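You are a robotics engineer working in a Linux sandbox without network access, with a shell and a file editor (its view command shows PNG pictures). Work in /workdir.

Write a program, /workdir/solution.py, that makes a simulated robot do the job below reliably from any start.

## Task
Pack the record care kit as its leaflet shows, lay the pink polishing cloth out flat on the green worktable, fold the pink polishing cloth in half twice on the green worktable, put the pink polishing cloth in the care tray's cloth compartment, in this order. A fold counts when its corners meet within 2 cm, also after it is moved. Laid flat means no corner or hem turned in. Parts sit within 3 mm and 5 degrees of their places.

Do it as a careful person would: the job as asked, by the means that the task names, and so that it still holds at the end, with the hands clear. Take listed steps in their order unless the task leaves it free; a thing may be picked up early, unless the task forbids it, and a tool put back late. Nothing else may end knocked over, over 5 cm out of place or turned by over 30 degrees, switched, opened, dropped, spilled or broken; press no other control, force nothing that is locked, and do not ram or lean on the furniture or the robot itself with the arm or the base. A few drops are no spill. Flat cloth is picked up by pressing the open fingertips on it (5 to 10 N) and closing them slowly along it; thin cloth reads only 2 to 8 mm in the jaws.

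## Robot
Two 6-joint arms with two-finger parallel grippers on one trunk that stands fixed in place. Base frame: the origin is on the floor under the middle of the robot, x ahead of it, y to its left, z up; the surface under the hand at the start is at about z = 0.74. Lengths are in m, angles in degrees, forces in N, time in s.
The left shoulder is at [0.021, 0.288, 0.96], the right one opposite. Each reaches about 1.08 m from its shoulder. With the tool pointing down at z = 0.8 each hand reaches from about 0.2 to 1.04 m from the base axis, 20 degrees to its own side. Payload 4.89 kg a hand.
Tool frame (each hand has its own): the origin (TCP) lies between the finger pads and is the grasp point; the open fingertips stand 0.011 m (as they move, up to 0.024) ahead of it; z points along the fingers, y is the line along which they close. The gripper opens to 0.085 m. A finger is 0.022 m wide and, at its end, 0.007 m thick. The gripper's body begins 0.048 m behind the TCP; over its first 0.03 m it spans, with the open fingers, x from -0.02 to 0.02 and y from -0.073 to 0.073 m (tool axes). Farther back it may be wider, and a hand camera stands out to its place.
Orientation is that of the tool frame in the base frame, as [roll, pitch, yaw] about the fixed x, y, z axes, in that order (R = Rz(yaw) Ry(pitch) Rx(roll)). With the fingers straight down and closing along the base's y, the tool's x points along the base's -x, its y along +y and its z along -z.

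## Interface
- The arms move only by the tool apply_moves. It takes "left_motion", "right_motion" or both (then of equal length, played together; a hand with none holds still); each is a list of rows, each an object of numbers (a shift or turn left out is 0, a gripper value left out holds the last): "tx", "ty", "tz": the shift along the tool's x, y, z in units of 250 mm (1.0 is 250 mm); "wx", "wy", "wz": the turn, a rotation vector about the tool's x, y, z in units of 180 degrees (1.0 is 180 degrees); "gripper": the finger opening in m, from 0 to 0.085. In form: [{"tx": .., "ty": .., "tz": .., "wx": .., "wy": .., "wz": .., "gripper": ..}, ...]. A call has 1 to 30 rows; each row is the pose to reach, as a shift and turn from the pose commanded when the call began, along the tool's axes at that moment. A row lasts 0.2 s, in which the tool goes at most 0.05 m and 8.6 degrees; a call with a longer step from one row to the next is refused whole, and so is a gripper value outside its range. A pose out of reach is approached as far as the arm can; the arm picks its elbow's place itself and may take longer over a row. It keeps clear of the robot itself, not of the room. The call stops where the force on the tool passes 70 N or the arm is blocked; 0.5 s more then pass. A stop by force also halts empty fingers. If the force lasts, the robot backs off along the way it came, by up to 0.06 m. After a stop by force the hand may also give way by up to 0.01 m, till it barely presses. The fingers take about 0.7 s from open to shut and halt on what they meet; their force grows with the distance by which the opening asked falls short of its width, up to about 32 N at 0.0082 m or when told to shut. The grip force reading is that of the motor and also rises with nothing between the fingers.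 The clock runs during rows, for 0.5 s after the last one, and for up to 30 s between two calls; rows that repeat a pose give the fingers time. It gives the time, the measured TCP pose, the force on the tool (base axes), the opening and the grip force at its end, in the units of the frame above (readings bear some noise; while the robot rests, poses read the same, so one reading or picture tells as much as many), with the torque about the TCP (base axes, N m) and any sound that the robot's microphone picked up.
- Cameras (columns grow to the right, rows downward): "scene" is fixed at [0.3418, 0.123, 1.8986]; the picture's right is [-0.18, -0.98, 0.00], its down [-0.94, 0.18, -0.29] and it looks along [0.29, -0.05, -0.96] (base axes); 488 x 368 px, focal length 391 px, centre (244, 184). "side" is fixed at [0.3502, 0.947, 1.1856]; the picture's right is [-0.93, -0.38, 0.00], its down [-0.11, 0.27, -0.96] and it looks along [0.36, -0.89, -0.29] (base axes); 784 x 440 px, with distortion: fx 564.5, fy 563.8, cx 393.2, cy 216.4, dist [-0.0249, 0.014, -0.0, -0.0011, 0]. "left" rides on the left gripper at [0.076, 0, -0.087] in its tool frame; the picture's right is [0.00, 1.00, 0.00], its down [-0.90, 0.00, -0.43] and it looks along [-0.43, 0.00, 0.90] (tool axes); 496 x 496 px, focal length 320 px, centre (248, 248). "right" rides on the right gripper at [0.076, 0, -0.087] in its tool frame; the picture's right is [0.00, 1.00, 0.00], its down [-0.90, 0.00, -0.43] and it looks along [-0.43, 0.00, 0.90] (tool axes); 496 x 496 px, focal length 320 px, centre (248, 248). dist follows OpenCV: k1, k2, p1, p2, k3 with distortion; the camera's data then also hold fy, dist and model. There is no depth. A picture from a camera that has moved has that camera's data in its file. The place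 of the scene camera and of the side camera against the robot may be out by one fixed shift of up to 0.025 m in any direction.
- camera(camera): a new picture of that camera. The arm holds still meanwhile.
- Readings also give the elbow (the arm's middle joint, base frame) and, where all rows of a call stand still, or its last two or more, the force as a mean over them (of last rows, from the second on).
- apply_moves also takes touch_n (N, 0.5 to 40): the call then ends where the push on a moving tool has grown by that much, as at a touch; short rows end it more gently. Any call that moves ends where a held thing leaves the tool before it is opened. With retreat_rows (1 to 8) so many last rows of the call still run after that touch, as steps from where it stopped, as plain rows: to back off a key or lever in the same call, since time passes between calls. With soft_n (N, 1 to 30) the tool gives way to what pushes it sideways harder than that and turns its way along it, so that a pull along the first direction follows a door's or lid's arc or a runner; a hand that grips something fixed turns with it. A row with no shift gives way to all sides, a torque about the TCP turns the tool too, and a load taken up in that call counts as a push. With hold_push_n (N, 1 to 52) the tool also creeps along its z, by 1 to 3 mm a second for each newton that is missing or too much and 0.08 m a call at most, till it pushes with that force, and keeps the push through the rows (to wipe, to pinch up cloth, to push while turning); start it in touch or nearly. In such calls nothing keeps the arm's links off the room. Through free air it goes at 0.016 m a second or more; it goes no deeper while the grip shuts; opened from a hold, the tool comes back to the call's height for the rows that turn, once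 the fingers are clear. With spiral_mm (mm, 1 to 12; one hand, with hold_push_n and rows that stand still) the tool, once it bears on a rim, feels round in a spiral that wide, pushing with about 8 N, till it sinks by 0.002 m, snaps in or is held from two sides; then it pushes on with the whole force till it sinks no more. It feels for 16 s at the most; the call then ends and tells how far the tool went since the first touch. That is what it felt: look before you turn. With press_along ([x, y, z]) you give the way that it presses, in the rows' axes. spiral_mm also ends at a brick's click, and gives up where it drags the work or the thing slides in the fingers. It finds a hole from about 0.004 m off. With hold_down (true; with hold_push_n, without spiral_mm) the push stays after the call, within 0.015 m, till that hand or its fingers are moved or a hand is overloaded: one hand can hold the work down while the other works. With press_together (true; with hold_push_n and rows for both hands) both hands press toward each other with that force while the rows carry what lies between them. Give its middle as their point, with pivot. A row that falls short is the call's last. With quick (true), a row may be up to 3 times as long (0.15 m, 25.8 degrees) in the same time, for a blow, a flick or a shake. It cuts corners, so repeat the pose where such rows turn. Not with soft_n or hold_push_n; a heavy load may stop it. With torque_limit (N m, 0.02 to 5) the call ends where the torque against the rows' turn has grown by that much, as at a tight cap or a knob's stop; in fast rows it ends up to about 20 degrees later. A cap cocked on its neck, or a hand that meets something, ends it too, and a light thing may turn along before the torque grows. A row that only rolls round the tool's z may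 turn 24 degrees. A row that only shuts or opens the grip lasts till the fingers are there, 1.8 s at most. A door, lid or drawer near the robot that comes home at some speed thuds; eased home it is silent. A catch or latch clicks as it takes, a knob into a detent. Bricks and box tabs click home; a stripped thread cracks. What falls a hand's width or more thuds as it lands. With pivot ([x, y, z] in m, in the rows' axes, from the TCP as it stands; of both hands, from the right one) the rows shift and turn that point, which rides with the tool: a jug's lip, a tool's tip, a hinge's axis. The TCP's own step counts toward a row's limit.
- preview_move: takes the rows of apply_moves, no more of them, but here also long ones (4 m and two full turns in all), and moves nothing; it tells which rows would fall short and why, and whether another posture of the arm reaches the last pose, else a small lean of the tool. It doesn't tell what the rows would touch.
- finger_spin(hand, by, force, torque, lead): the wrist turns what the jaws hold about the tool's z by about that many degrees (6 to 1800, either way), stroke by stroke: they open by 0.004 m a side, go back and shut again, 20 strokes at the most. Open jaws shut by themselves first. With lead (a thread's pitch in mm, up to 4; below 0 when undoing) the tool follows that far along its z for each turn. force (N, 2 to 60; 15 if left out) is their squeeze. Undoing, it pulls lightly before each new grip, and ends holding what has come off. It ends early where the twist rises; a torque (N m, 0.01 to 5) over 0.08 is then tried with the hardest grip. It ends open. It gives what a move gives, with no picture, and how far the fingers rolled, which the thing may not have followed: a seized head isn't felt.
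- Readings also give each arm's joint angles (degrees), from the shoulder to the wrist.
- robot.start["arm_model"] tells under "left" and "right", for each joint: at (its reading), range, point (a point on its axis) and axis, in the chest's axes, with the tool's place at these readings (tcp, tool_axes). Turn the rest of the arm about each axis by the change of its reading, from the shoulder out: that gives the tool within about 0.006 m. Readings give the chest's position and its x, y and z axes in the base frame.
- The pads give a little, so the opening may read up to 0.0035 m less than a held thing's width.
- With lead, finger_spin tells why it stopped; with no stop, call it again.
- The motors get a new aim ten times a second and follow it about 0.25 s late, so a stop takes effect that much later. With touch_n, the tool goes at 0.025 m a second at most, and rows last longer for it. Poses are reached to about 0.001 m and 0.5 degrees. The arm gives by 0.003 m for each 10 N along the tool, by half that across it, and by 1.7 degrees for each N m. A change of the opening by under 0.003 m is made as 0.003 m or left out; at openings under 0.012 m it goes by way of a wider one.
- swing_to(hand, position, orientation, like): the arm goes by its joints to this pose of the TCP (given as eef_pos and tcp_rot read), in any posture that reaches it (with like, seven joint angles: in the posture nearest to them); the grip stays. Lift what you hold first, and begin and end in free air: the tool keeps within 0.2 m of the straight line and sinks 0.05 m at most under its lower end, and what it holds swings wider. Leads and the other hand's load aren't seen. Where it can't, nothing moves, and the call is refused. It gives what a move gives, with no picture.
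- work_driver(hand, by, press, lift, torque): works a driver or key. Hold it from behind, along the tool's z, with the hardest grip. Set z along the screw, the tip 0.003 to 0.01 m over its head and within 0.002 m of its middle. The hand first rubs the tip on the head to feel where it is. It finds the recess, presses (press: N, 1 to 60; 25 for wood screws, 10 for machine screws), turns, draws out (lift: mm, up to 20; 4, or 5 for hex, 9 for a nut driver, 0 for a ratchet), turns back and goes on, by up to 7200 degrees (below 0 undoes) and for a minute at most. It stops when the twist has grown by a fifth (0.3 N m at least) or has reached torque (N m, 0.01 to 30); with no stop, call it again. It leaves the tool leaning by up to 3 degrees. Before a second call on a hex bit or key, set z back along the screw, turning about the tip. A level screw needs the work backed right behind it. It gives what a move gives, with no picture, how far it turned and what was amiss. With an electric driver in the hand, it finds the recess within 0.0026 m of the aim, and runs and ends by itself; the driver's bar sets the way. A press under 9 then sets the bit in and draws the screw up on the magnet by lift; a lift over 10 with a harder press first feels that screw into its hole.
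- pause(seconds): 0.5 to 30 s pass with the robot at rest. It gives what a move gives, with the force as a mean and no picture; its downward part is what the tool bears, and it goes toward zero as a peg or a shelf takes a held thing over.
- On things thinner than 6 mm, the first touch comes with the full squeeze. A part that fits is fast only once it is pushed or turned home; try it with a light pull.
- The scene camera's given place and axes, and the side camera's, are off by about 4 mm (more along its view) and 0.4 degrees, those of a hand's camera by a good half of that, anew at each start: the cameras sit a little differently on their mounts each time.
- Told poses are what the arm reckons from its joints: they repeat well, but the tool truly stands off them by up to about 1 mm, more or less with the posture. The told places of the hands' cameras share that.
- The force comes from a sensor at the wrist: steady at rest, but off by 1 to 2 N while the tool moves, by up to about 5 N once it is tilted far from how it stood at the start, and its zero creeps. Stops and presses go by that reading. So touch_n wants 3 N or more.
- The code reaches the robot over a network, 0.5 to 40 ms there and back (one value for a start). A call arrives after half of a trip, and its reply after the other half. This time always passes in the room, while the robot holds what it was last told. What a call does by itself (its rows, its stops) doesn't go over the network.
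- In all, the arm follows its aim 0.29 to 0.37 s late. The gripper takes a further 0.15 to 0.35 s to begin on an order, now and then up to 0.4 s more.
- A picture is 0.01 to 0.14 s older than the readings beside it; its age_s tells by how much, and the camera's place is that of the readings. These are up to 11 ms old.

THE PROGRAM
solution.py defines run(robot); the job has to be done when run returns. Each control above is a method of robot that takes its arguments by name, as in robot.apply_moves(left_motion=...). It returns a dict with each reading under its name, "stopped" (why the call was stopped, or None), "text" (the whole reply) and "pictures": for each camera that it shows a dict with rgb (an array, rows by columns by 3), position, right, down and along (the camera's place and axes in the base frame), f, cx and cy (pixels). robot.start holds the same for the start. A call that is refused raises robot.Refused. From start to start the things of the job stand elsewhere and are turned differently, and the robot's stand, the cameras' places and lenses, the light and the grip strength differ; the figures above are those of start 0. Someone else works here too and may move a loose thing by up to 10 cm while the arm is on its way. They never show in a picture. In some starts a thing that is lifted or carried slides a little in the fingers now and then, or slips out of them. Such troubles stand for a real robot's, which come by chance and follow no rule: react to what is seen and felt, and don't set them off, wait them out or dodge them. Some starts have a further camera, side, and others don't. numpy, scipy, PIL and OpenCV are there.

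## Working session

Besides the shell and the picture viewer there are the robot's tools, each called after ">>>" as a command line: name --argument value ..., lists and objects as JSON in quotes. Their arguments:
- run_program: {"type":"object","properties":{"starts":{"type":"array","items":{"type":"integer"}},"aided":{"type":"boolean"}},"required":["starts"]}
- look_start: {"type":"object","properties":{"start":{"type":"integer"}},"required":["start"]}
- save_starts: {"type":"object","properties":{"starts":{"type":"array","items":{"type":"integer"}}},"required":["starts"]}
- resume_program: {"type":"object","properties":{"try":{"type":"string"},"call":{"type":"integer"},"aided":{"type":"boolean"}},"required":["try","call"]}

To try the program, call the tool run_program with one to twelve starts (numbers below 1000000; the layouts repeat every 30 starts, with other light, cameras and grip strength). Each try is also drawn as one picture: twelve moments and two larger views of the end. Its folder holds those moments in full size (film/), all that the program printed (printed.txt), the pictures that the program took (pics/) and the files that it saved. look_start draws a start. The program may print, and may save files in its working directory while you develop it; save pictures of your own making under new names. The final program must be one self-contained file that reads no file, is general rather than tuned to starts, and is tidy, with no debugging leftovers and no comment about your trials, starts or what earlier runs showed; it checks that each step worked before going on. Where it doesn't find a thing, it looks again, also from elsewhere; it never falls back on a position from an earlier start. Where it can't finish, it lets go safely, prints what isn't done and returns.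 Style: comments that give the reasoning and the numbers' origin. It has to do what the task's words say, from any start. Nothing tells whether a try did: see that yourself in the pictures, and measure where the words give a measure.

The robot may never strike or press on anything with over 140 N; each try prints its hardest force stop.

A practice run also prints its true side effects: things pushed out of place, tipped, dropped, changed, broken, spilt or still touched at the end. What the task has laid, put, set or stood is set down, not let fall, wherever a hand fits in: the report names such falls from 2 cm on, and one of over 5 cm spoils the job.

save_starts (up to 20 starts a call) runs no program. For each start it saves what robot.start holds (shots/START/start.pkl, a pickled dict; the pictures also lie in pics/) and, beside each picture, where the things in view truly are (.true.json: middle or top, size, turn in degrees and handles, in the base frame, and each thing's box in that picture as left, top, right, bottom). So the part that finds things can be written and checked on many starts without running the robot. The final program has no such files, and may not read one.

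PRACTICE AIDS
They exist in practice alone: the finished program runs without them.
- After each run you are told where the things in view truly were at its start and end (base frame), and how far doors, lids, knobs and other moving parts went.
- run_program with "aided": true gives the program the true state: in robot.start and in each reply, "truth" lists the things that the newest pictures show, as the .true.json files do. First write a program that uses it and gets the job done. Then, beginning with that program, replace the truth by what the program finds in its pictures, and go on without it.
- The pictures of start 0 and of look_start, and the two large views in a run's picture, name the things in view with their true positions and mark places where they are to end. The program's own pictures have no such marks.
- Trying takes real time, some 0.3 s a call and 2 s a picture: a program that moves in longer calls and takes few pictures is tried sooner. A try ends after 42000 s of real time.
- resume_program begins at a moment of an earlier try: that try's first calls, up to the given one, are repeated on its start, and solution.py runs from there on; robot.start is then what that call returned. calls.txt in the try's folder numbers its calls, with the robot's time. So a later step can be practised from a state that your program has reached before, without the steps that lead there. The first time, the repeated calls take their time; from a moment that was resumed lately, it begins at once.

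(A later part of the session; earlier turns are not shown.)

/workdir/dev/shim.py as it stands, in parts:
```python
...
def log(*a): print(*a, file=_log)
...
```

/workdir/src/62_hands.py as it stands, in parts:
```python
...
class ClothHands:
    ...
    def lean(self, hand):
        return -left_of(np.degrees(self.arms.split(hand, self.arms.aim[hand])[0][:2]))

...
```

>>> run_program --starts '[151,181,122,152,127,157,231,261,493,523,553,583]' --aided true

```text
start 151: the program ran to its end; ended at 232 s after 146 calls; force stops 0; side effects: none; picture: runs/056_start151/film.png
truly, at the start (base frame, m): record care tray middle [0.677, -0.2, 0.761], turned -90.0 degrees; blue cleaner bottle middle [0.556, 0.121, 0.788], turned 67.0 degrees; orange cleaner bottle middle [0.53, -0.385, 0.776], turned -93.0 degrees; yellow stylus brush middle [0.53, -0.082, 0.774], turned -90.0 degrees; silver record weight middle [0.446, -0.027, 0.768], turned 152.0 degrees; black stylus scale middle [0.465, -0.365, 0.76], turned -84.0 degrees; walnut record brush middle [0.461, -0.23, 0.765], turned -104.0 degrees; green bubble level middle [0.478, -0.118, 0.76], turned -64.0 degrees; brass spindle adapter middle [0.53, -0.31, 0.765], turned -88.0 degrees; red stylus box middle [0.53, -0.148, 0.762], turned -85.0 degrees; purple stylus gel pot middle [0.533, -0.232, 0.762], turned -95.0 degrees; pink polishing cloth middle [0.75, 0.341, 0.758], its own corners [[0.762, 0.466, 0.76], [0.75, 0.364, 0.741], [0.83, 0.269, 0.741], [0.659, 0.335, 0.741]], 32% lying open; green worktable top [0.72, -0.18, 0.74], turned -90.0 degrees; care tray's cloth compartment top [0.677, -0.079, 0.755], turned -90.0 degrees; beige work board middle [0.605, -0.2, 0.744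], turned -90.0 degrees
truly, at the end (base frame, m): record care tray middle [0.677, -0.2, 0.761], turned -90.0 degrees; blue cleaner bottle middle [0.735, -0.255, 0.802], turned 82.0 degrees; orange cleaner bottle middle [0.53, -0.385, 0.776], turned -93.0 degrees; yellow stylus brush middle [0.53, -0.082, 0.774], turned -90.0 degrees; silver record weight middle [0.675, -0.264, 0.774], turned 154.0 degrees; black stylus scale middle [0.465, -0.365, 0.76], turned -84.0 degrees; walnut record brush middle [0.461, -0.23, 0.765], turned -104.0 degrees; green bubble level middle [0.478, -0.118, 0.76], turned -64.0 degrees; brass spindle adapter middle [0.53, -0.31, 0.765], turned -88.0 degrees; red stylus box middle [0.53, -0.148, 0.762], turned -85.0 degrees; purple stylus gel pot middle [0.533, -0.232, 0.762], turned -95.0 degrees; pink polishing cloth middle [0.682, -0.071, 0.762], its own corners [[0.739, -0.01, 0.759], [0.74, -0.014, 0.756], [0.752, -0.022, 0.758], [0.748, -0.028, 0.756]], 26% lying open; green worktable top [0.72, -0.18, 0.74], turned -90.0 degrees; care tray's cloth compartment top [0.677, -0.079, 0.755], turned -90.0 degrees; beige work board middle [0.605, -0.2, 0.744], turned -90.0 degrees
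truly, parts that move: white fan box inner wall turns from 90 (shut) to 0 (open) degrees: 0 at the start, 0 to 0 on the way, 0 at the end

start 181: the program ran to its end; ended at 95 s after 84 calls; force stops 0; side effects: none; picture: runs/056_start181/film.png
truly, at the start (base frame, m): record care tray middle [0.677, -0.2, 0.761], turned -90.0 degrees; blue cleaner bottle middle [0.556, 0.121, 0.788], turned 67.0 degrees; orange cleaner bottle middle [0.53, -0.385, 0.776], turned -93.0 degrees; yellow stylus brush middle [0.53, -0.082, 0.774], turned -90.0 degrees; silver record weight middle [0.446, -0.027, 0.768], turned 152.0 degrees; black stylus scale middle [0.465, -0.365, 0.76], turned -84.0 degrees; walnut record brush middle [0.461, -0.23, 0.765], turned -104.0 degrees; green bubble level middle [0.478, -0.118, 0.76], turned -64.0 degrees; brass spindle adapter middle [0.53, -0.31, 0.765], turned -88.0 degrees; red stylus box middle [0.53, -0.148, 0.762], turned -85.0 degrees; purple stylus gel pot middle [0.533, -0.232, 0.762], turned -95.0 degrees; pink polishing cloth middle [0.75, 0.341, 0.758], its own corners [[0.762, 0.466, 0.76], [0.75, 0.364, 0.741], [0.83, 0.269, 0.741], [0.659, 0.335, 0.741]], 32% lying open; green worktable top [0.72, -0.18, 0.74], turned -90.0 degrees; care tray's cloth compartment top [0.677, -0.079, 0.755], turned -90.0 degrees; beige work board middle [0.605, -0.2, 0.744], turned -90.0 degrees
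truly, at the end (base frame, m): record care tray middle [0.677, -0.2, 0.761], turned -90.0 degrees; blue cleaner bottle middle [0.556, 0.121, 0.788], turned 67.0 degrees; orange cleaner bottle middle [0.53, -0.385, 0.776], turned -93.0 degrees; yellow stylus brush middle [0.53, -0.082, 0.774], turned -90.0 degrees; silver record weight middle [0.446, -0.027, 0.768], turned 152.0 degrees; black stylus scale middle [0.465, -0.365, 0.76], turned -84.0 degrees; walnut record brush middle [0.461, -0.23, 0.765], turned -104.0 degrees; green bubble level middle [0.478, -0.118, 0.76], turned -64.0 degrees; brass spindle adapter middle [0.53, -0.31, 0.765], turned -88.0 degrees; red stylus box middle [0.53, -0.148, 0.762], turned -85.0 degrees; purple stylus gel pot middle [0.533, -0.232, 0.762], turned -95.0 degrees; pink polishing cloth middle [0.75, 0.341, 0.758], its own corners [[0.762, 0.466, 0.76], [0.75, 0.364, 0.741], [0.83, 0.269, 0.741], [0.659, 0.335, 0.741]], 32% lying open; green worktable top [0.72, -0.18, 0.74], turned -90.0 degrees; care tray's cloth compartment top [0.677, -0.079, 0.755], turned -90.0 degrees; beige work board middle [0.605, -0.2, 0.744], turned -90.0 degrees

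start 122: the program ran to its end; ended at 281 s after 160 calls; force stops 0; side effects: none; picture: runs/056_start122/film.png
truly, at the start (base frame, m): record care tray middle [0.727, -0.15, 0.761], turned -90.0 degrees; blue cleaner bottle middle [0.641, 0.119, 0.788], turned 103.0 degrees; orange cleaner bottle middle [0.569, -0.325, 0.776], turned 73.0 degrees; yellow stylus brush middle [0.58, -0.032, 0.774], turned -90.0 degrees; silver record weight middle [0.499, 0.164, 0.759], turned -108.0 degrees; black stylus scale middle [0.515, -0.315, 0.76], turned -84.0 degrees; walnut record brush middle [0.515, -0.19, 0.765], turned -94.0 degrees; green bubble level middle [0.49, -0.017, 0.76], turned -22.0 degrees; brass spindle adapter middle [0.58, -0.26, 0.765], turned -88.0 degrees; red stylus box middle [0.597, -0.105, 0.762], turned -64.0 degrees; purple stylus gel pot middle [0.589, -0.175, 0.762], turned -104.0 degrees; pink polishing cloth middle [0.798, 0.383, 0.759], its own corners [[0.818, 0.485, 0.741], [0.821, 0.392, 0.741], [0.855, 0.278, 0.741], [0.72, 0.408, 0.741]], 30% lying open; green worktable top [0.77, -0.13, 0.74], turned -90.0 degrees; care tray's cloth compartment top [0.727, -0.029, 0.755], turned -90.0 degrees; beige work board middle [0.655, -0.15, 0.744], turned -90.0 degrees
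truly, at the end (base frame, m): record care tray middle [0.727, -0.15, 0.761], turned -90.0 degrees; blue cleaner bottle middle [0.786, -0.205, 0.802], turned 120.0 degrees; orange cleaner bottle middle [0.569, -0.325, 0.776], turned 73.0 degrees; yellow stylus brush middle [0.58, -0.032, 0.774], turned -90.0 degrees; silver record weight middle [0.724, -0.216, 0.774], turned -104.0 degrees; black stylus scale middle [0.515, -0.315, 0.76], turned -84.0 degrees; walnut record brush middle [0.515, -0.19, 0.765], turned -94.0 degrees; green bubble level middle [0.49, -0.017, 0.76], turned -22.0 degrees; brass spindle adapter middle [0.58, -0.26, 0.765], turned -88.0 degrees; red stylus box middle [0.597, -0.105, 0.762], turned -64.0 degrees; purple stylus gel pot middle [0.589, -0.175, 0.762], turned -104.0 degrees; pink polishing cloth middle [0.733, -0.022, 0.765], its own corners [[0.786, 0.041, 0.758], [0.783, 0.04, 0.756], [0.797, 0.033, 0.761], [0.764, 0.038, 0.756]], 26% lying open; green worktable top [0.77, -0.13, 0.74], turned -90.0 degrees; care tray's cloth compartment top [0.727, -0.029, 0.755], turned -90.0 degrees; beige work board middle [0.655, -0.15, 0.744], turned -90.0 degrees

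start 152: the program ran to its end; ended at 249 s after 154 calls; force stops 0; side effects: none; picture: runs/056_start152/film.png
truly, at the start (base frame, m): record care tray middle [0.727, -0.15, 0.761], turned -90.0 degrees; blue cleaner bottle middle [0.641, 0.119, 0.788], turned 103.0 degrees; orange cleaner bottle middle [0.569, -0.325, 0.776], turned 73.0 degrees; yellow stylus brush middle [0.58, -0.032, 0.774], turned -90.0 degrees; silver record weight middle [0.499, 0.164, 0.759], turned -108.0 degrees; black stylus scale middle [0.515, -0.315, 0.76], turned -84.0 degrees; walnut record brush middle [0.515, -0.19, 0.765], turned -94.0 degrees; green bubble level middle [0.49, -0.017, 0.76], turned -22.0 degrees; brass spindle adapter middle [0.58, -0.26, 0.765], turned -88.0 degrees; red stylus box middle [0.597, -0.105, 0.762], turned -64.0 degrees; purple stylus gel pot middle [0.589, -0.175, 0.762], turned -104.0 degrees; pink polishing cloth middle [0.798, 0.383, 0.759], its own corners [[0.818, 0.485, 0.741], [0.821, 0.392, 0.741], [0.855, 0.278, 0.741], [0.72, 0.408, 0.741]], 30% lying open; green worktable top [0.77, -0.13, 0.74], turned -90.0 degrees; care tray's cloth compartment top [0.727, -0.029, 0.755], turned -90.0 degrees; beige work board middle [0.655, -0.15, 0.744], turned -90.0 degrees
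truly, at the end (base frame, m): record care tray middle [0.727, -0.15, 0.761], turned -90.0 degrees; blue cleaner bottle middle [0.786, -0.205, 0.802], turned 119.0 degrees; orange cleaner bottle middle [0.569, -0.325, 0.776], turned 73.0 degrees; yellow stylus brush middle [0.58, -0.032, 0.774], turned -90.0 degrees; silver record weight middle [0.725, -0.214, 0.774], turned -104.0 degrees; black stylus scale middle [0.515, -0.315, 0.76], turned -84.0 degrees; walnut record brush middle [0.515, -0.19, 0.765], turned -94.0 degrees; green bubble level middle [0.49, -0.017, 0.76], turned -22.0 degrees; brass spindle adapter middle [0.58, -0.26, 0.765], turned -88.0 degrees; red stylus box middle [0.597, -0.105, 0.762], turned -64.0 degrees; purple stylus gel pot middle [0.589, -0.175, 0.762], turned -104.0 degrees; pink polishing cloth middle [0.731, -0.019, 0.762], its own corners [[0.789, 0.044, 0.756], [0.79, 0.04, 0.756], [0.799, 0.031, 0.756], [0.759, 0.038, 0.756]], 26% lying open; green worktable top [0.77, -0.13, 0.74], turned -90.0 degrees; care tray's cloth compartment top [0.727, -0.029, 0.755], turned -90.0 degrees; beige work board middle [0.655, -0.15, 0.744], turned -90.0 degrees

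start 127: the program ran to its end; ended at 283 s after 169 calls; force stops 0; side effects: none; picture: runs/056_start127/film.png
truly, at the start (base frame, m): record care tray middle [0.677, -0.1, 0.761], turned -90.0 degrees; blue cleaner bottle middle [0.518, 0.159, 0.788], turned -105.0 degrees; orange cleaner bottle middle [0.525, -0.298, 0.776], turned -48.0 degrees; yellow stylus brush middle [0.53, 0.018, 0.774], turned -90.0 degrees; silver record weight middle [0.432, 0.099, 0.768], turned -173.0 degrees; black stylus scale middle [0.465, -0.265, 0.76], turned -84.0 degrees; walnut record brush middle [0.465, -0.14, 0.765], turned -94.0 degrees; green bubble level middle [0.421, -0.019, 0.757], turned 103.0 degrees; brass spindle adapter middle [0.538, -0.235, 0.765], turned -179.0 degrees; red stylus box middle [0.53, -0.048, 0.762], turned -85.0 degrees; purple stylus gel pot middle [0.528, -0.117, 0.762], turned 1.0 degrees; pink polishing cloth middle [0.834, 0.44, 0.758], its own corners [[0.802, 0.54, 0.741], [0.857, 0.484, 0.741], [0.927, 0.426, 0.741], [0.761, 0.378, 0.741]], 28% lying open; green worktable top [0.72, -0.08, 0.74], turned -90.0 degrees; care tray's cloth compartment top [0.677, 0.021, 0.755], turned -90.0 degrees; beige work board middle [0.605, -0.1, 0.744], turned -90.0 degrees; yellow kids t-shirt middle [0.833, -0.635, 0.772], its own corners (two of the hem, then the upper outer ends) [[0.754, -0.64, 0.741], [0.826, -0.631, 0.741], [0.883, -0.734, 0.741], [0.778, -0.559, 0.741]], the middle of its top edge [0.917, -0.658, 0.745], 20% lying open
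truly, at the end (base frame, m): record care tray middle [0.677, -0.1, 0.761], turned -90.0 degrees; blue cleaner bottle middle [0.735, -0.154, 0.802], turned -90.0 degrees; orange cleaner bottle middle [0.525, -0.298, 0.776], turned -48.0 degrees; yellow stylus brush middle [0.53, 0.018, 0.774], turned -90.0 degrees; silver record weight middle [0.676, -0.164, 0.774], turned -175.0 degrees; black stylus scale middle [0.465, -0.265, 0.76], turned -84.0 degrees; walnut record brush middle [0.465, -0.14, 0.765], turned -94.0 degrees; green bubble level middle [0.421, -0.019, 0.757], turned 103.0 degrees; brass spindle adapter middle [0.538, -0.235, 0.765], turned -179.0 degrees; red stylus box middle [0.53, -0.048, 0.762], turned -85.0 degrees; purple stylus gel pot middle [0.528, -0.117, 0.762], turned 1.0 degrees; pink polishing cloth middle [0.666, 0.013, 0.766], its own corners [[0.733, 0.094, 0.756], [0.733, 0.069, 0.762], [0.744, 0.08, 0.756], [0.54, 0.012, 0.75]], 32% lying open; green worktable top [0.72, -0.08, 0.74], turned -90.0 degrees; care tray's cloth compartment top [0.677, 0.021, 0.755], turned -90.0 degrees; beige work board middle [0.605, -0.1, 0.744], turned -90.0 degrees
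truly, parts that move: white fan box inner wall turns from 90 (shut) to 0 (open) degrees: 0 at the start, 0 to 0 on the way, 0 at the end

start 157: the program ran to its end; ended at 270 s after 170 calls; force stops 0; side effects: none; picture: runs/056_start157/film.png
truly, at the start (base frame, m): record care tray middle [0.677, -0.1, 0.761], turned -90.0 degrees; blue cleaner bottle middle [0.518, 0.159, 0.788], turned -105.0 degrees; orange cleaner bottle middle [0.525, -0.298, 0.776], turned -48.0 degrees; yellow stylus brush middle [0.53, 0.018, 0.774], turned -90.0 degrees; silver record weight middle [0.432, 0.099, 0.768], turned -173.0 degrees; black stylus scale middle [0.465, -0.265, 0.76], turned -84.0 degrees; walnut record brush middle [0.465, -0.14, 0.765], turned -94.0 degrees; green bubble level middle [0.421, -0.02, 0.757], turned 103.0 degrees; brass spindle adapter middle [0.538, -0.235, 0.765], turned -179.0 degrees; red stylus box middle [0.53, -0.048, 0.762], turned -85.0 degrees; purple stylus gel pot middle [0.528, -0.117, 0.762], turned 1.0 degrees; pink polishing cloth middle [0.834, 0.44, 0.758], its own corners [[0.802, 0.539, 0.741], [0.857, 0.484, 0.741], [0.927, 0.426, 0.741], [0.761, 0.377, 0.741]], 28% lying open; green worktable top [0.72, -0.08, 0.74], turned -90.0 degrees; care tray's cloth compartment top [0.677, 0.021, 0.755], turned -90.0 degrees; beige work board middle [0.605, -0.1, 0.744], turned -90.0 degrees; care kit leaflet middle [1.098, 0.332, 0.975], turned -87.0 degrees
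truly, at the end (base frame, m): record care tray middle [0.677, -0.1, 0.761], turned -90.0 degrees; blue cleaner bottle middle [0.734, -0.155, 0.802], turned -92.0 degrees; orange cleaner bottle middle [0.525, -0.298, 0.776], turned -48.0 degrees; yellow stylus brush middle [0.53, 0.018, 0.774], turned -90.0 degrees; silver record weight middle [0.675, -0.165, 0.774], turned -177.0 degrees; black stylus scale middle [0.465, -0.265, 0.76], turned -84.0 degrees; walnut record brush middle [0.465, -0.14, 0.765], turned -94.0 degrees; green bubble level middle [0.421, -0.02, 0.757], turned 103.0 degrees; brass spindle adapter middle [0.538, -0.235, 0.765], turned -179.0 degrees; red stylus box middle [0.53, -0.048, 0.762], turned -85.0 degrees; purple stylus gel pot middle [0.528, -0.117, 0.762], turned 1.0 degrees; pink polishing cloth middle [0.675, 0.02, 0.767], its own corners [[0.739, 0.086, 0.764], [0.736, 0.082, 0.758], [0.732, 0.073, 0.756], [0.659, 0.092, 0.759]], 26% lying open; green worktable top [0.72, -0.08, 0.74], turned -90.0 degrees; care tray's cloth compartment top [0.677, 0.021, 0.755], turned -90.0 degrees; beige work board middle [0.605, -0.1, 0.744], turned -90.0 degrees

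start 231: the program ran to its end; ended at 291 s after 172 calls; force stops 0; side effects: none; picture: runs/056_start231/film.png
truly, at the start (base frame, m): record care tray middle [0.677, -0.15, 0.761], turned -90.0 degrees; blue cleaner bottle middle [0.475, 0.141, 0.758], turned -177.0 degrees; orange cleaner bottle middle [0.53, -0.335, 0.776], turned -93.0 degrees; yellow stylus brush middle [0.523, -0.01, 0.774], turned -2.0 degrees; silver record weight middle [0.601, 0.123, 0.759], turned 86.0 degrees; black stylus scale middle [0.465, -0.315, 0.76], turned -84.0 degrees; walnut record brush middle [0.465, -0.19, 0.765], turned -94.0 degrees; green bubble level middle [0.418, -0.024, 0.756], turned -60.0 degrees; brass spindle adapter middle [0.53, -0.26, 0.765], turned -88.0 degrees; red stylus box middle [0.53, -0.098, 0.762], turned -85.0 degrees; purple stylus gel pot middle [0.539, -0.174, 0.762], turned -9.0 degrees; pink polishing cloth middle [0.772, 0.362, 0.758], its own corners [[0.782, 0.468, 0.741], [0.788, 0.376, 0.741], [0.846, 0.293, 0.741], [0.675, 0.363, 0.741]], 31% lying open; green worktable top [0.72, -0.13, 0.74], turned -90.0 degrees; care tray's cloth compartment top [0.677, -0.029, 0.755], turned -90.0 degrees; beige work board middle [0.605, -0.15, 0.744], turned -90.0 degrees
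truly, at the end (base frame, m): record care tray middle [0.677, -0.15, 0.761], turned -90.0 degrees; blue cleaner bottle middle [0.735, -0.205, 0.802], turned -147.0 degrees; orange cleaner bottle middle [0.53, -0.335, 0.776], turned -93.0 degrees; yellow stylus brush middle [0.523, -0.01, 0.774], turned -2.0 degrees; silver record weight middle [0.675, -0.215, 0.774], turned 84.0 degrees; black stylus scale middle [0.465, -0.315, 0.76], turned -84.0 degrees; walnut record brush middle [0.465, -0.19, 0.765], turned -94.0 degrees; green bubble level middle [0.418, -0.024, 0.756], turned -60.0 degrees; brass spindle adapter middle [0.53, -0.26, 0.765], turned -88.0 degrees; red stylus box middle [0.53, -0.098, 0.762], turned -85.0 degrees; purple stylus gel pot middle [0.539, -0.174, 0.762], turned -9.0 degrees; pink polishing cloth middle [0.667, -0.035, 0.769], its own corners [[0.737, 0.036, 0.757], [0.733, 0.028, 0.757], [0.744, 0.023, 0.756], [0.553, -0.038, 0.75]], 28% lying open; green worktable top [0.72, -0.13, 0.74], turned -90.0 degrees; care tray's cloth compartment top [0.677, -0.029, 0.755], turned -90.0 degrees; beige work board middle [0.605, -0.15, 0.744], turned -90.0 degrees

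start 261: the program ran to its end; ended at 273 s after 158 calls; force stops 0; side effects: none; picture: runs/056_start261/film.png
truly, at the start (base frame, m): record care tray middle [0.677, -0.15, 0.761], turned -90.0 degrees; blue cleaner bottle middle [0.475, 0.14, 0.758], turned -178.0 degrees; orange cleaner bottle middle [0.53, -0.335, 0.776], turned -93.0 degrees; yellow stylus brush middle [0.523, -0.01, 0.774], turned -2.0 degrees; silver record weight middle [0.601, 0.123, 0.759], turned 86.0 degrees; black stylus scale middle [0.465, -0.315, 0.76], turned -84.0 degrees; walnut record brush middle [0.465, -0.19, 0.765], turned -94.0 degrees; green bubble level middle [0.418, -0.024, 0.756], turned -60.0 degrees; brass spindle adapter middle [0.53, -0.26, 0.765], turned -88.0 degrees; red stylus box middle [0.53, -0.098, 0.762], turned -85.0 degrees; purple stylus gel pot middle [0.539, -0.174, 0.762], turned -9.0 degrees; pink polishing cloth middle [0.772, 0.362, 0.758], its own corners [[0.782, 0.467, 0.741], [0.788, 0.376, 0.741], [0.846, 0.293, 0.741], [0.676, 0.363, 0.741]], 31% lying open; green worktable top [0.72, -0.13, 0.74], turned -90.0 degrees; care tray's cloth compartment top [0.677, -0.029, 0.755], turned -90.0 degrees; beige work board middle [0.605, -0.15, 0.744], turned -90.0 degrees
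truly, at the end (base frame, m): record care tray middle [0.677, -0.15, 0.761], turned -90.0 degrees; blue cleaner bottle middle [0.735, -0.205, 0.802], turned -149.0 degrees; orange cleaner bottle middle [0.53, -0.335, 0.776], turned -93.0 degrees; yellow stylus brush middle [0.523, -0.01, 0.774], turned -2.0 degrees; silver record weight middle [0.675, -0.215, 0.774], turned 78.0 degrees; black stylus scale middle [0.465, -0.315, 0.76], turned -84.0 degrees; walnut record brush middle [0.465, -0.19, 0.765], turned -94.0 degrees; green bubble level middle [0.418, -0.024, 0.756], turned -60.0 degrees; brass spindle adapter middle [0.53, -0.26, 0.765], turned -88.0 degrees; red stylus box middle [0.53, -0.098, 0.762], turned -85.0 degrees; purple stylus gel pot middle [0.539, -0.174, 0.762], turned -9.0 degrees; pink polishing cloth middle [0.674, -0.02, 0.764], its own corners [[0.742, 0.037, 0.761], [0.741, 0.035, 0.757], [0.738, 0.03, 0.756], [0.712, 0.04, 0.76]], 26% lying open; green worktable top [0.72, -0.13, 0.74], turned -90.0 degrees; care tray's cloth compartment top [0.677, -0.029, 0.755], turned -90.0 degrees; beige work board middle [0.605, -0.15, 0.744], turned -90.0 degrees

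start 493: the program ran to its end; ended at 247 s after 150 calls; force stops 0; side effects: none; picture: runs/056_start493/film.png
truly, at the start (base frame, m): record care tray middle [0.627, -0.25, 0.761], turned -90.0 degrees; blue cleaner bottle middle [0.515, 0.021, 0.788], turned 137.0 degrees; orange cleaner bottle middle [0.491, -0.442, 0.776], turned -176.0 degrees; yellow stylus brush middle [0.48, -0.132, 0.774], turned -90.0 degrees; silver record weight middle [0.389, -0.107, 0.768], turned 170.0 degrees; black stylus scale middle [0.408, -0.485, 0.756], turned 180.0 degrees; walnut record brush middle [0.415, -0.29, 0.765], turned -94.0 degrees; green bubble level middle [0.392, -0.18, 0.76], turned 19.0 degrees; brass spindle adapter middle [0.48, -0.36, 0.765], turned -88.0 degrees; red stylus box middle [0.493, -0.195, 0.762], turned -111.0 degrees; purple stylus gel pot middle [0.487, -0.292, 0.762], turned 122.0 degrees; pink polishing cloth middle [0.679, 0.285, 0.757], its own corners [[0.685, 0.403, 0.741], [0.703, 0.303, 0.741], [0.764, 0.22, 0.741], [0.58, 0.271, 0.741]], 33% lying open; green worktable top [0.67, -0.23, 0.74], turned -90.0 degrees; care tray's cloth compartment top [0.627, -0.129, 0.755], turned -90.0 degrees; beige work board middle [0.555, -0.25, 0.744], turned -90.0 degrees
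truly, at the end (base frame, m): record care tray middle [0.627, -0.25, 0.761], turned -90.0 degrees; blue cleaner bottle middle [0.685, -0.305, 0.802], turned 149.0 degrees; orange cleaner bottle middle [0.491, -0.442, 0.776], turned -176.0 degrees; yellow stylus brush middle [0.48, -0.132, 0.774], turned -90.0 degrees; silver record weight middle [0.625, -0.315, 0.774], turned 167.0 degrees; black stylus scale middle [0.408, -0.485, 0.756], turned 180.0 degrees; walnut record brush middle [0.415, -0.29, 0.765], turned -94.0 degrees; green bubble level middle [0.392, -0.18, 0.76], turned 19.0 degrees; brass spindle adapter middle [0.48, -0.36, 0.765], turned -88.0 degrees; red stylus box middle [0.493, -0.195, 0.762], turned -111.0 degrees; purple stylus gel pot middle [0.487, -0.292, 0.762], turned 122.0 degrees; pink polishing cloth middle [0.619, -0.137, 0.769], its own corners [[0.686, -0.058, 0.756], [0.701, -0.073, 0.759], [0.69, -0.076, 0.756], [0.518, -0.172, 0.75]], 31% lying open; green worktable top [0.67, -0.23, 0.74], turned -90.0 degrees; care tray's cloth compartment top [0.627, -0.129, 0.755], turned -90.0 degrees; beige work board middle [0.555, -0.25, 0.744], turned -90.0 degrees

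start 523: the program ran to its end; ended at 239 s after 147 calls; force stops 0; side effects: none; picture: runs/056_start523/film.png
truly, at the start (base frame, m): record care tray middle [0.627, -0.25, 0.761], turned -90.0 degrees; blue cleaner bottle middle [0.515, 0.021, 0.788], turned 137.0 degrees; orange cleaner bottle middle [0.491, -0.442, 0.776], turned -176.0 degrees; yellow stylus brush middle [0.48, -0.132, 0.774], turned -90.0 degrees; silver record weight middle [0.389, -0.107, 0.768], turned 170.0 degrees; black stylus scale middle [0.408, -0.485, 0.756], turned 180.0 degrees; walnut record brush middle [0.415, -0.29, 0.765], turned -94.0 degrees; green bubble level middle [0.392, -0.18, 0.76], turned 19.0 degrees; brass spindle adapter middle [0.48, -0.36, 0.765], turned -88.0 degrees; red stylus box middle [0.493, -0.195, 0.762], turned -111.0 degrees; purple stylus gel pot middle [0.487, -0.292, 0.762], turned 122.0 degrees; pink polishing cloth middle [0.679, 0.285, 0.757], its own corners [[0.685, 0.403, 0.741], [0.703, 0.303, 0.741], [0.764, 0.22, 0.741], [0.58, 0.271, 0.741]], 33% lying open; green worktable top [0.67, -0.23, 0.74], turned -90.0 degrees; care tray's cloth compartment top [0.627, -0.129, 0.755], turned -90.0 degrees; beige work board middle [0.555, -0.25, 0.744], turned -90.0 degrees
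truly, at the end (base frame, m): record care tray middle [0.627, -0.25, 0.761], turned -90.0 degrees; blue cleaner bottle middle [0.685, -0.305, 0.802], turned 149.0 degrees; orange cleaner bottle middle [0.491, -0.442, 0.776], turned -176.0 degrees; yellow stylus brush middle [0.48, -0.132, 0.774], turned -90.0 degrees; silver record weight middle [0.624, -0.315, 0.774], turned 171.0 degrees; black stylus scale middle [0.408, -0.485, 0.756], turned 180.0 degrees; walnut record brush middle [0.415, -0.29, 0.765], turned -94.0 degrees; green bubble level middle [0.392, -0.18, 0.76], turned 19.0 degrees; brass spindle adapter middle [0.48, -0.36, 0.765], turned -88.0 degrees; red stylus box middle [0.493, -0.195, 0.762], turned -111.0 degrees; purple stylus gel pot middle [0.487, -0.292, 0.762], turned 122.0 degrees; pink polishing cloth middle [0.625, -0.119, 0.759], its own corners [[0.685, -0.057, 0.761], [0.7, -0.073, 0.763], [0.695, -0.07, 0.756], [0.688, -0.067, 0.756]], 28% lying open; green worktable top [0.67, -0.23, 0.74], turned -90.0 degrees; care tray's cloth compartment top [0.627, -0.129, 0.755], turned -90.0 degrees; beige work board middle [0.555, -0.25, 0.744], turned -90.0 degrees; grey spares board middle [0.58, -0.27, 0.581], turned -90.0 degrees

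start 553: the program ran to its end; ended at 199 s after 124 calls; force stops 0; side effects: none; picture: runs/056_start553/film.png
truly, at the start (base frame, m): record care tray middle [0.627, -0.25, 0.761], turned -90.0 degrees; blue cleaner bottle middle [0.515, 0.022, 0.788], turned 137.0 degrees; orange cleaner bottle middle [0.491, -0.442, 0.776], turned -176.0 degrees; yellow stylus brush middle [0.48, -0.132, 0.774], turned -90.0 degrees; silver record weight middle [0.389, -0.107, 0.768], turned 171.0 degrees; black stylus scale middle [0.408, -0.485, 0.756], turned 180.0 degrees; walnut record brush middle [0.415, -0.29, 0.765], turned -94.0 degrees; green bubble level middle [0.392, -0.18, 0.76], turned 19.0 degrees; brass spindle adapter middle [0.48, -0.36, 0.765], turned -88.0 degrees; red stylus box middle [0.493, -0.195, 0.762], turned -111.0 degrees; purple stylus gel pot middle [0.487, -0.292, 0.762], turned 122.0 degrees; pink polishing cloth middle [0.679, 0.285, 0.757], its own corners [[0.685, 0.404, 0.741], [0.703, 0.303, 0.741], [0.764, 0.221, 0.741], [0.58, 0.271, 0.741]], 33% lying open; green worktable top [0.67, -0.23, 0.74], turned -90.0 degrees; care tray's cloth compartment top [0.627, -0.129, 0.755], turned -90.0 degrees; beige work board middle [0.555, -0.25, 0.744], turned -90.0 degrees
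truly, at the end (base frame, m): record care tray middle [0.627, -0.25, 0.761], turned -90.0 degrees; blue cleaner bottle middle [0.685, -0.305, 0.802], turned 149.0 degrees; orange cleaner bottle middle [0.491, -0.442, 0.776], turned -176.0 degrees; yellow stylus brush middle [0.48, -0.132, 0.774], turned -90.0 degrees; silver record weight middle [0.625, -0.315, 0.774], turned 167.0 degrees; black stylus scale middle [0.408, -0.485, 0.756], turned 180.0 degrees; walnut record brush middle [0.415, -0.29, 0.765], turned -94.0 degrees; green bubble level middle [0.392, -0.18, 0.76], turned 19.0 degrees; brass spindle adapter middle [0.48, -0.36, 0.765], turned -88.0 degrees; red stylus box middle [0.493, -0.195, 0.762], turned -111.0 degrees; purple stylus gel pot middle [0.487, -0.292, 0.762], turned 122.0 degrees; pink polishing cloth middle [0.545, 0.14, 0.746], its own corners [[0.583, 0.219, 0.745], [0.589, 0.207, 0.743], [0.62, 0.191, 0.741], [0.569, 0.218, 0.745]], 29% lying open; care tray's cloth compartment top [0.627, -0.129, 0.755], turned -90.0 degrees

start 583: the program ran to its end; ended at 203 s after 124 calls; force stops 0; side effects: none; picture: runs/056_start583/film.png
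truly, at the start (base frame, m): record care tray middle [0.627, -0.25, 0.761], turned -90.0 degrees; blue cleaner bottle middle [0.515, 0.022, 0.788], turned 137.0 degrees; orange cleaner bottle middle [0.491, -0.442, 0.776], turned -176.0 degrees; yellow stylus brush middle [0.48, -0.132, 0.774], turned -90.0 degrees; silver record weight middle [0.389, -0.107, 0.768], turned 171.0 degrees; black stylus scale middle [0.408, -0.485, 0.756], turned 180.0 degrees; walnut record brush middle [0.415, -0.29, 0.765], turned -94.0 degrees; green bubble level middle [0.392, -0.18, 0.76], turned 19.0 degrees; brass spindle adapter middle [0.48, -0.36, 0.765], turned -88.0 degrees; red stylus box middle [0.493, -0.195, 0.762], turned -111.0 degrees; purple stylus gel pot middle [0.487, -0.292, 0.762], turned 122.0 degrees; pink polishing cloth middle [0.679, 0.285, 0.757], its own corners [[0.685, 0.404, 0.741], [0.703, 0.303, 0.741], [0.764, 0.221, 0.741], [0.58, 0.271, 0.741]], 33% lying open; green worktable top [0.67, -0.23, 0.74], turned -90.0 degrees; care tray's cloth compartment top [0.627, -0.129, 0.755], turned -90.0 degrees; beige work board middle [0.555, -0.25, 0.744], turned -90.0 degrees
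truly, at the end (base frame, m): record care tray middle [0.627, -0.25, 0.761], turned -90.0 degrees; blue cleaner bottle middle [0.685, -0.304, 0.802], turned 152.0 degrees; orange cleaner bottle middle [0.491, -0.442, 0.776], turned -176.0 degrees; yellow stylus brush middle [0.48, -0.132, 0.774], turned -90.0 degrees; silver record weight middle [0.625, -0.314, 0.774], turned 173.0 degrees; black stylus scale middle [0.408, -0.485, 0.756], turned 180.0 degrees; walnut record brush middle [0.415, -0.29, 0.765], turned -94.0 degrees; green bubble level middle [0.392, -0.18, 0.76], turned 19.0 degrees; brass spindle adapter middle [0.48, -0.36, 0.765], turned -88.0 degrees; red stylus box middle [0.493, -0.195, 0.762], turned -111.0 degrees; purple stylus gel pot middle [0.487, -0.292, 0.762], turned 122.0 degrees; pink polishing cloth middle [0.545, 0.138, 0.744], its own corners [[0.586, 0.214, 0.746], [0.605, 0.198, 0.748], [0.605, 0.205, 0.741], [0.579, 0.21, 0.742]], 29% lying open; green worktable top [0.67, -0.23, 0.74], turned -90.0 degrees; care tray's cloth compartment top [0.627, -0.129, 0.755], turned -90.0 degrees
```

```bash
cd /workdir; cat > dev/f2.sh <<'E'
#!/bin/bash
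# f2.sh PREFIX: the story of fold 2 and stow
for r in /workdir/runs/$1*; do awk -v r=${r##*/} '/^VAR/{v=$0} /^> fold_twice/&&!f{f=1; print r, v; print "   strip", substr(last,11)} /^CLOTH see/{last=$0} f&&/^CLOTH (taken|hanging|lifted|letgo|see|before|laid)/{print "   ", substr($0,7,130)} f&&/PINCH|GAPS|^> stow|^< put_away/{print "   ", $0} f&&/OUT/{print "   ", substr($0,1,66)} /GIVEUP|CRASH/{print r, $0} /^> lay_flat/&&f{exit}' $r/log.txt; done | sed 's/ open [0-9.]*//; s/ lean[0-9]*//g'
E
chmod +x dev/f2.sh; dev/f2.sh 056 | awk '/^056/{s=0} /> stow/{s=1} !s' | grep -v letgo | cut -c1-125
```

```text
056_start122 VAR {'w': 0.066}
   strip 732,340,2 727,335,1 481,273,2 483,274,4 top 13 d 7 254 3 258 x 260 252
    taken 700,334,3 697,331,1 508,278,3 514,282,4 top 41 d 5 196 7 193 x 200 189
      PINCH l 609,301 g66 -> 4.3; r 636,191 g66 -> 3.6;
    hanging 765,350,38 768,346,36 754,326,9 750,339,27 top 148 d 5 36 23 22 x 39 21
    see 626,314,6 626,311,4 643,304,1 619,312,2 top 22 d 4 19 25 8 x 20 7
      OUT sides [130. 129. 127. 130.] span [133. 143.] area 0.267  Tru
056_start127 VAR {'w': 0.08, 'press': 14.0}
   strip 688,393,15 675,379,14 440,328,2 441,328,3 top 18 d 19 241 1 256 x 257 240
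    taken 656,385,16 644,372,13 464,326,3 474,332,5 top 36 d 18 186 12 190 x 201 175
      PINCH l 567,355 g80 -> 4.0; r 595,247 g80 -> 3.2;
    hanging 725,403,30 726,397,35 710,379,4 697,390,22 top 146 d 8 39 25 32 x 38 33
    see 587,368,10 585,366,9 602,358,1 577,365,1 top 21 d 3 20 26 14 x 20 11
      OUT sides [130. 130. 130. 131.] span [132. 142.] area 0.271  Tru
056_start151 VAR {'w': 0.08}
   strip 690,294,5 685,292,3 439,227,1 439,229,3 top 12 d 6 254 3 259 x 260 254
    taken 659,286,5 657,285,3 464,225,2 472,233,4 top 40 d 3 202 11 194 x 204 192
      PINCH l 567,256 g80 -> 4.0; r 594,148 g80 -> 3.3;
    hanging 724,300,25 724,291,22 711,280,3 705,293,18 top 142 d 9 26 21 21 x 32 20
    see 588,267,8 588,265,6 601,259,1 581,265,1 top 22 d 3 15 21 10 x 17 9
      OUT sides [131. 129. 129. 131.] span [133. 140.] area 0.266  Tru
056_start152 VAR {'w': 0.066}
   strip 732,344,2 728,339,1 480,277,1 483,277,3 top 14 d 6 256 4 258 x 261 253
    taken 700,339,2 698,336,1 506,280,2 513,284,2 top 40 d 4 200 8 195 x 203 192
      PINCH l 608,306 g66 -> 4.0; r 636,197 g66 -> 3.2;
    hanging 763,352,32 766,346,25 754,329,9 751,344,25 top 151 d 10 26 22 16 x 34 15
    see 626,319,4 629,314,2 643,307,1 620,315,2 top 28 d 6 16 24 7 x 21 9
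      OUT sides [129. 131. 130. 128.] span [132. 144.] area 0.272  Tru
056_start157 VAR {'w': 0.08, 'press': 14.0}
   strip 688,389,3 685,387,1 439,322,1 439,321,3 top 11 d 4 254 2 258 x 258 255
    taken 655,382,3 654,382,1 475,329,1 477,329,3 top 36 d 2 187 3 186 x 188 185
      PINCH l 565,351 g81 -> 4.2; r 593,242 g80 -> 3.0;
    hanging 721,393,26 724,387,24 711,388,22 700,384,23 top 144 d 7 13 12 23 x 12 24
    see 583,362,4 584,360,2 581,356,1 552,356,2 top 34 d 3 5 29 32 x 7 32
      OUT sides [129. 127. 138. 112.] span [131. 143.] area 0.250  Tru
056_start181 GIVEUP the record weight was not found
056_start231 VAR {'w': 0.08, 'inset': 0.016, 'step': 0.005}
   strip 691,345,2 689,342,1 441,278,2 442,278,3 top 13 d 4 256 1 258 x 259 255
    taken 657,338,3 656,337,1 472,286,3 490,296,2 top 41 d 2 191 21 172 x 192 171
      PINCH l 568,297 g81 -> 4.0; r 595,197 g80 -> 2.7;
    hanging 722,359,28 724,354,25 706,354,17 701,356,35 top 145 d 6 20 19 22 x 20 25
    see 591,314,3 591,311,2 588,314,1 567,317,1 top 29 d 3 4 21 24 x 4 25
      OUT sides [128. 131. 132. 114.] span [133. 139.] area 0.256  Tru
056_start261 VAR {'w': 0.08, 'inset': 0.016, 'step': 0.005}
   strip 688,344,2 685,341,1 437,275,3 438,277,3 top 12 d 4 257 2 259 x 260 255
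    taken 658,335,3 657,334,1 464,276,2 472,279,3 top 40 d 2 202 9 194 x 203 193
      PINCH l 567,297 g81 -> 4.0; r 594,195 g80 -> 3.2;
    hanging 712,353,26 714,352,21 703,331,3 693,342,21 top 144 d 5 30 23 23 x 33 23
    see 588,321,3 588,319,1 601,306,1 574,317,1 top 32 d 3 18 29 15 x 20 14
      OUT sides [127. 130. 132. 119.] span [138. 138.] area 0.260  Tru
056_start493 VAR {'w': 0.046, 'regrip': 0.036}
   strip 693,239,3 681,233,2 438,170,1 444,174,2 top 12 d 13 251 7 257 x 264 244
    taken 675,235,3 674,229,1 448,166,1 481,189,1 top 26 d 6 235 40 199 x 237 197
      PINCH l 568,200 g47 -> 2.3; r 595,93 g46 -> 3.1;
    lifted 670,236,4 673,228,1 450,166,1 491,195,1 top 41 d 9 231 50 184 x 231 185
      GAPS lifted 2.3 3.1
      GAPS opened 36.3 3.1
      GAPS regripped 4.7 3.1
      GAPS regripped 4.7 4.3
    hanging 720,242,20 716,221,4 697,220,1 697,233,14 top 142 d 27 19 18 25 x 37 25
    see 586,211,7 604,197,9 605,203,1 584,207,2 top 28 d 23 10 21 7 x 21 23
      OUT sides [120. 145. 124. 126.] span [135. 145.] area 0.276  Tru
056_start523 VAR {'w': 0.046, 'regrip': 0.026}
   strip 691,244,4 680,237,2 437,176,1 442,179,2 top 12 d 13 251 6 257 x 263 245
    taken 674,241,3 676,233,1 447,171,1 461,182,1 top 27 d 8 237 18 221 x 238 221
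      PINCH l 567,206 g46 -> 2.9; r 595,97 g46 -> 3.9;
    lifted 671,239,4 673,232,1 449,169,1 463,180,1 top 43 d 8 233 18 216 x 233 216
      GAPS lifted 2.9 3.9
      GAPS opened 25.5 3.9
      GAPS regripped 3.6 3.9
      GAPS regripped 3.6 3.1
    hanging 725,255,27 721,233,12 695,224,1 698,241,17 top 142 d 27 30 24 32 x 50 25
    see 588,216,7 602,201,7 606,203,1 581,211,2 top 31 d 21 7 26 10 x 23 24
      OUT sides [126. 132. 131. 131.] span [134. 145.] area 0.275  Tru
056_start553 VAR {'w': 0.046, 'regrip': 0.036}
   strip 693,244,3 679,238,2 437,175,1 443,178,3 top 14 d 15 250 7 259 x 265 244
    taken 675,239,4 676,232,1 444,166,1 460,178,1 top 28 d 8 241 20 224 x 242 223
      PINCH l 567,207 g46 -> 2.7; r 594,99 g46 -> 3.1;
    lifted 670,239,4 673,231,1 448,164,1 464,177,1 top 44 d 9 235 21 215 x 234 216
      GAPS lifted 2.7 3.1
      GAPS opened 36.0 3.1
      GAPS regripped 4.4 3.1
      GAPS regripped 4.4 3.7
    hanging 712,247,23 709,234,17 678,200,1 695,237,18 top 143 d 15 49 44 20 x 62 14
    see 583,219,5 589,207,3 620,191,1 569,218,5 top 27 d 14 35 58 14 x 47 23
      OUT sides [140. 130. 129. 125.] span [142. 159.] area 0.285  Tru
056_start583 VAR {'w': 0.046, 'regrip': 0.036}
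   strip 692,244,3 680,238,2 437,175,1 443,178,3 top 13 d 13 251 7 258 x 264 244
    taken 674,240,3 676,233,1 445,168,1 461,179,1 top 28 d 8 240 19 222 x 240 222
      PINCH l 568,207 g46 -> 2.4; r 594,101 g46 -> 2.8;
    lifted 671,240,3 675,232,1 448,166,1 463,177,1 top 44 d 9 236 19 217 x 235 219
      GAPS lifted 2.4 2.8
      GAPS opened 36.4 2.8
      GAPS regripped 4.0 2.8
      GAPS regripped 4.0 4.0
    hanging 715,244,20 714,224,4 696,222,1 703,236,17 top 142 d 26 18 22 15 x 35 21
    see 586,214,6 605,198,8 605,205,1 579,210,2 top 29 d 25 10 26 9 x 22 29
      OUT sides [114. 146. 128. 130.] span [132. 147.] area 0.276  Tru
```

```bash
cd /workdir; dev/f2.sh 049 | awk '/^049/{r=$1} /> stow/{print r; s=1} /^049/{s=0} s' | cut -c1-125; echo; dev/f2.sh 054 | grep -E "^054|strip|taken|PINCH" | cut -c1-110 | awk '/^054/{n=0} n++<4' | sed 's/.* top [0-9]* //' | paste - - - - | cut -c1-170; grep -A14 '^> fold_twice' runs/056_start157/log.txt | grep -E "apply" | cut -c1-250
```

```text
049_start32
    > stow 
      PINCH r 557,176 g64 -> 3.2;
    hanging 834,124,60 902,147,88 897,144,78 856,138,62 top 225 d 77 12 44 26 x 69 54
    letgo 769,53,22 797,28,23 799,32,21 782,44,17 top 43 d 38 5 21 17 x 37 23
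    see 769,53,22 797,28,23 799,32,21 782,44,17 top 43 d 38 5 21 17 x 37 23
      OUT sides [142. 128. 120. 130.] span [142. 148.] area 0.272  Tru
    < put_away  -> False
049_start34
    > stow 
      PINCH r 516,226 g64 -> 4.7;
    hanging 729,167,86 707,134,71 665,141,57 648,143,61 top 213 d 42 45 18 88 x 75 61
    letgo 642,84,16 646,63,16 623,98,16 596,96,16 top 50 d 21 42 27 48 x 24 60
    see 642,84,16 646,63,16 623,98,16 596,96,16 top 50 d 21 42 27 48 x 24 60
      OUT sides [133. 146. 119. 111.] span [146. 149.] area 0.256  Tru
    < put_away  -> False
049_start36
    > stow 
      PINCH r 524,130 g56 -> 4.4;
    hanging 660,101,42 697,93,86 699,89,72 699,85,60 top 204 d 58 15 13 46 x 51 27
    letgo 560,3,20 576,-35,21 596,-38,18 597,-38,16 top 45 d 41 20 2 55 x 55 22
    see 559,3,21 576,-35,21 596,-38,18 597,-38,16 top 48 d 42 20 2 56 x 55 22
      OUT sides [153. 113. 115. 122.] span [152. 159.] area 0.276  Tru
    < put_away  -> False
049_start40
    > stow 
      PINCH r 523,83 g56 -> 6.0;
    hanging 764,-4,75 748,-12,61 733,-8,42 772,7,86 top 204 d 23 25 61 17 x 45 40
    letgo 693,-90,18 695,-107,17 696,-85,16 684,-87,30 top 51 d 17 22 19 15 x 6 26
    see 693,-90,18 695,-107,17 696,-85,16 684,-87,30 top 51 d 17 22 19 15 x 6 26
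      OUT sides [130. 116. 106. 126.] span [133. 133.] area 0.211  Tru
    < put_away  -> False

054_start103 VAR 0.007 False	d 14 250 6 257 x 263 244	d 10 235 21 215 x 234 216	      PINCH l 567,199 g46 -> 2.7; r 597,92 g46 -> 3.5;
054_start106 GIVEUP dev time	054_start111 VAR 0.007 True	d 11 251 4 258 x 261 248	d 9 206 6 210 x 216 201
      PINCH l 566,302 g46 -> 2.7; r 596,193 g46 -> 3.2;	054_start114 VAR 0.011 False	d 4 258 5 256 x 261 253	d 3 219 9 210 x 218 211
      PINCH l 567,201 g46 -> 2.4; r 595,94 g46 -> 3.6;	054_start133 VAR 0.007 True	d 14 251 7 257 x 264 244	d 10 228 21 207 x 226 209
      PINCH l 569,207 g46 -> 2.7; r 595,98 g46 -> 3.3;	054_start163 VAR 0.011 True	d 13 251 6 257 x 263 245	d 10 226 18 208 x 224 211
      PINCH l 568,205 g46 -> 2.8; r 595,97 g46 -> 3.2;	054_start193 VAR 0.007 False	d 5 255 4 257 x 259 253	d 2 216 5 213 x 217 211
      PINCH l 569,201 g46 -> 2.9; r 596,93 g46 -> 3.2;	054_start223 VAR 0.007 False	d 13 249 5 257 x 261 244	d 7 218 9 214 x 223 209
      PINCH l 565,200 g46 -> 2.3; r 594,94 g46 -> 3.3;	054_start253 VAR 0.007 True	d 13 252 7 258 x 264 245	d 9 227 19 208 x 225 210
      PINCH l 567,207 g46 -> 2.8; r 594,99 g46 -> 3.2;	054_start91 VAR 0.011 False	d 4 257 2 258 x 260 256	d 2 217 5 213 x 218 212
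      PINCH l 567,260 g46 -> 2.9; r 594,151 g46 -> 3.6;	054_start92 VAR 0.007 False	d 13 250 10 255 x 263 242	d 8 218 14 212 x 225 205
      PINCH l 611,308 g46 -> 2.9; r 639,201 g46 -> 3.6;	054_start97 VAR 0.011 True	d 3 256 2 257 x 258 254	d 2 208 5 204 x 208 204
      PINCH l 566,354 g46 -> 3.3; r 594,246 g46 -> 3.3;			
 [128] apply 13 {'quick': True} real 9/1209 t 201.8  ('l', [0.5644, 0.4305, 0.9117], [-179.8, -0.2, 104.1], [0.7, -0.1, -0.5], 0.0217) ('r', [0.5934, 0.1593, 0.9135], [179.9, 4.9, -76.1], [0.0, -0.2, 0.1], 0.0851)
 [129] apply 3 {'quick': True} real 8/1217 t 203.6  ('l', [0.5648, 0.3506, 0.8524], [179.9, 0.0, 104.2], [0.0, 0.0, -0.4], 0.0806) ('r', [0.5941, 0.2396, 0.8535], [179.9, 5.0, -76.1], [-0.2, -0.2, 0.1], 0.0802)
 [130] apply 4  real 4/1221 t 205.0  ('l', [0.5648, 0.3508, 0.7825], [180.0, 0.0, 103.6], [0.4, -0.2, -0.3], 0.0806) ('r', [0.5945, 0.2397, 0.7831], [-179.7, 4.9, -76.0], [0.3, -0.5, -0.1], 0.0802)
 [131] apply 4  real 11/1232 t 206.4  ('l', [0.5653, 0.3509, 0.7562], [179.9, 0.0, 104.1], [0.2, -0.5, 1.1], 0.0806) ('r', [0.5946, 0.2396, 0.7567], [-180.0, 5.2, -76.0], [-0.1, -0.2, 0.3], 0.0802)
 [132] apply 11 {'hold_push_n': 14.0} real 93/1325 t 211.9  ('l', [0.5662, 0.3505, 0.7664], [179.7, 0.2, 104.1], [-5.7, -2.2, 29.5], 0.0042) ('r', [0.5946, 0.2405, 0.766], [-179.7, 5.4, -76.1], [-0.4, 0.2, 13.3], 0.003)
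 [133] apply 2  real 24/1349 t 212.9  ('l', [0.565, 0.3506, 0.7703], [-179.9, 0.0, 104.1], [0.1, -1.6, -0.4], 0.0042) ('r', [0.5939, 0.2395, 0.7678], [180.0, 5.2, -76.2], [-0.1, 1.1, -0.3], 0.003)
 [135] apply 11  real 56/1407 t 215.8  ('l', [0.697, 0.3818, 0.8789], [150.4, 0.2, 104.0], [0.3, -1.7, -1.0], 0.0034) ('r', [0.7239, 0.2707, 0.8784], [-150.0, 4.9, -74.9], [-0.4, 1.5, -0.3], 0.003)
```

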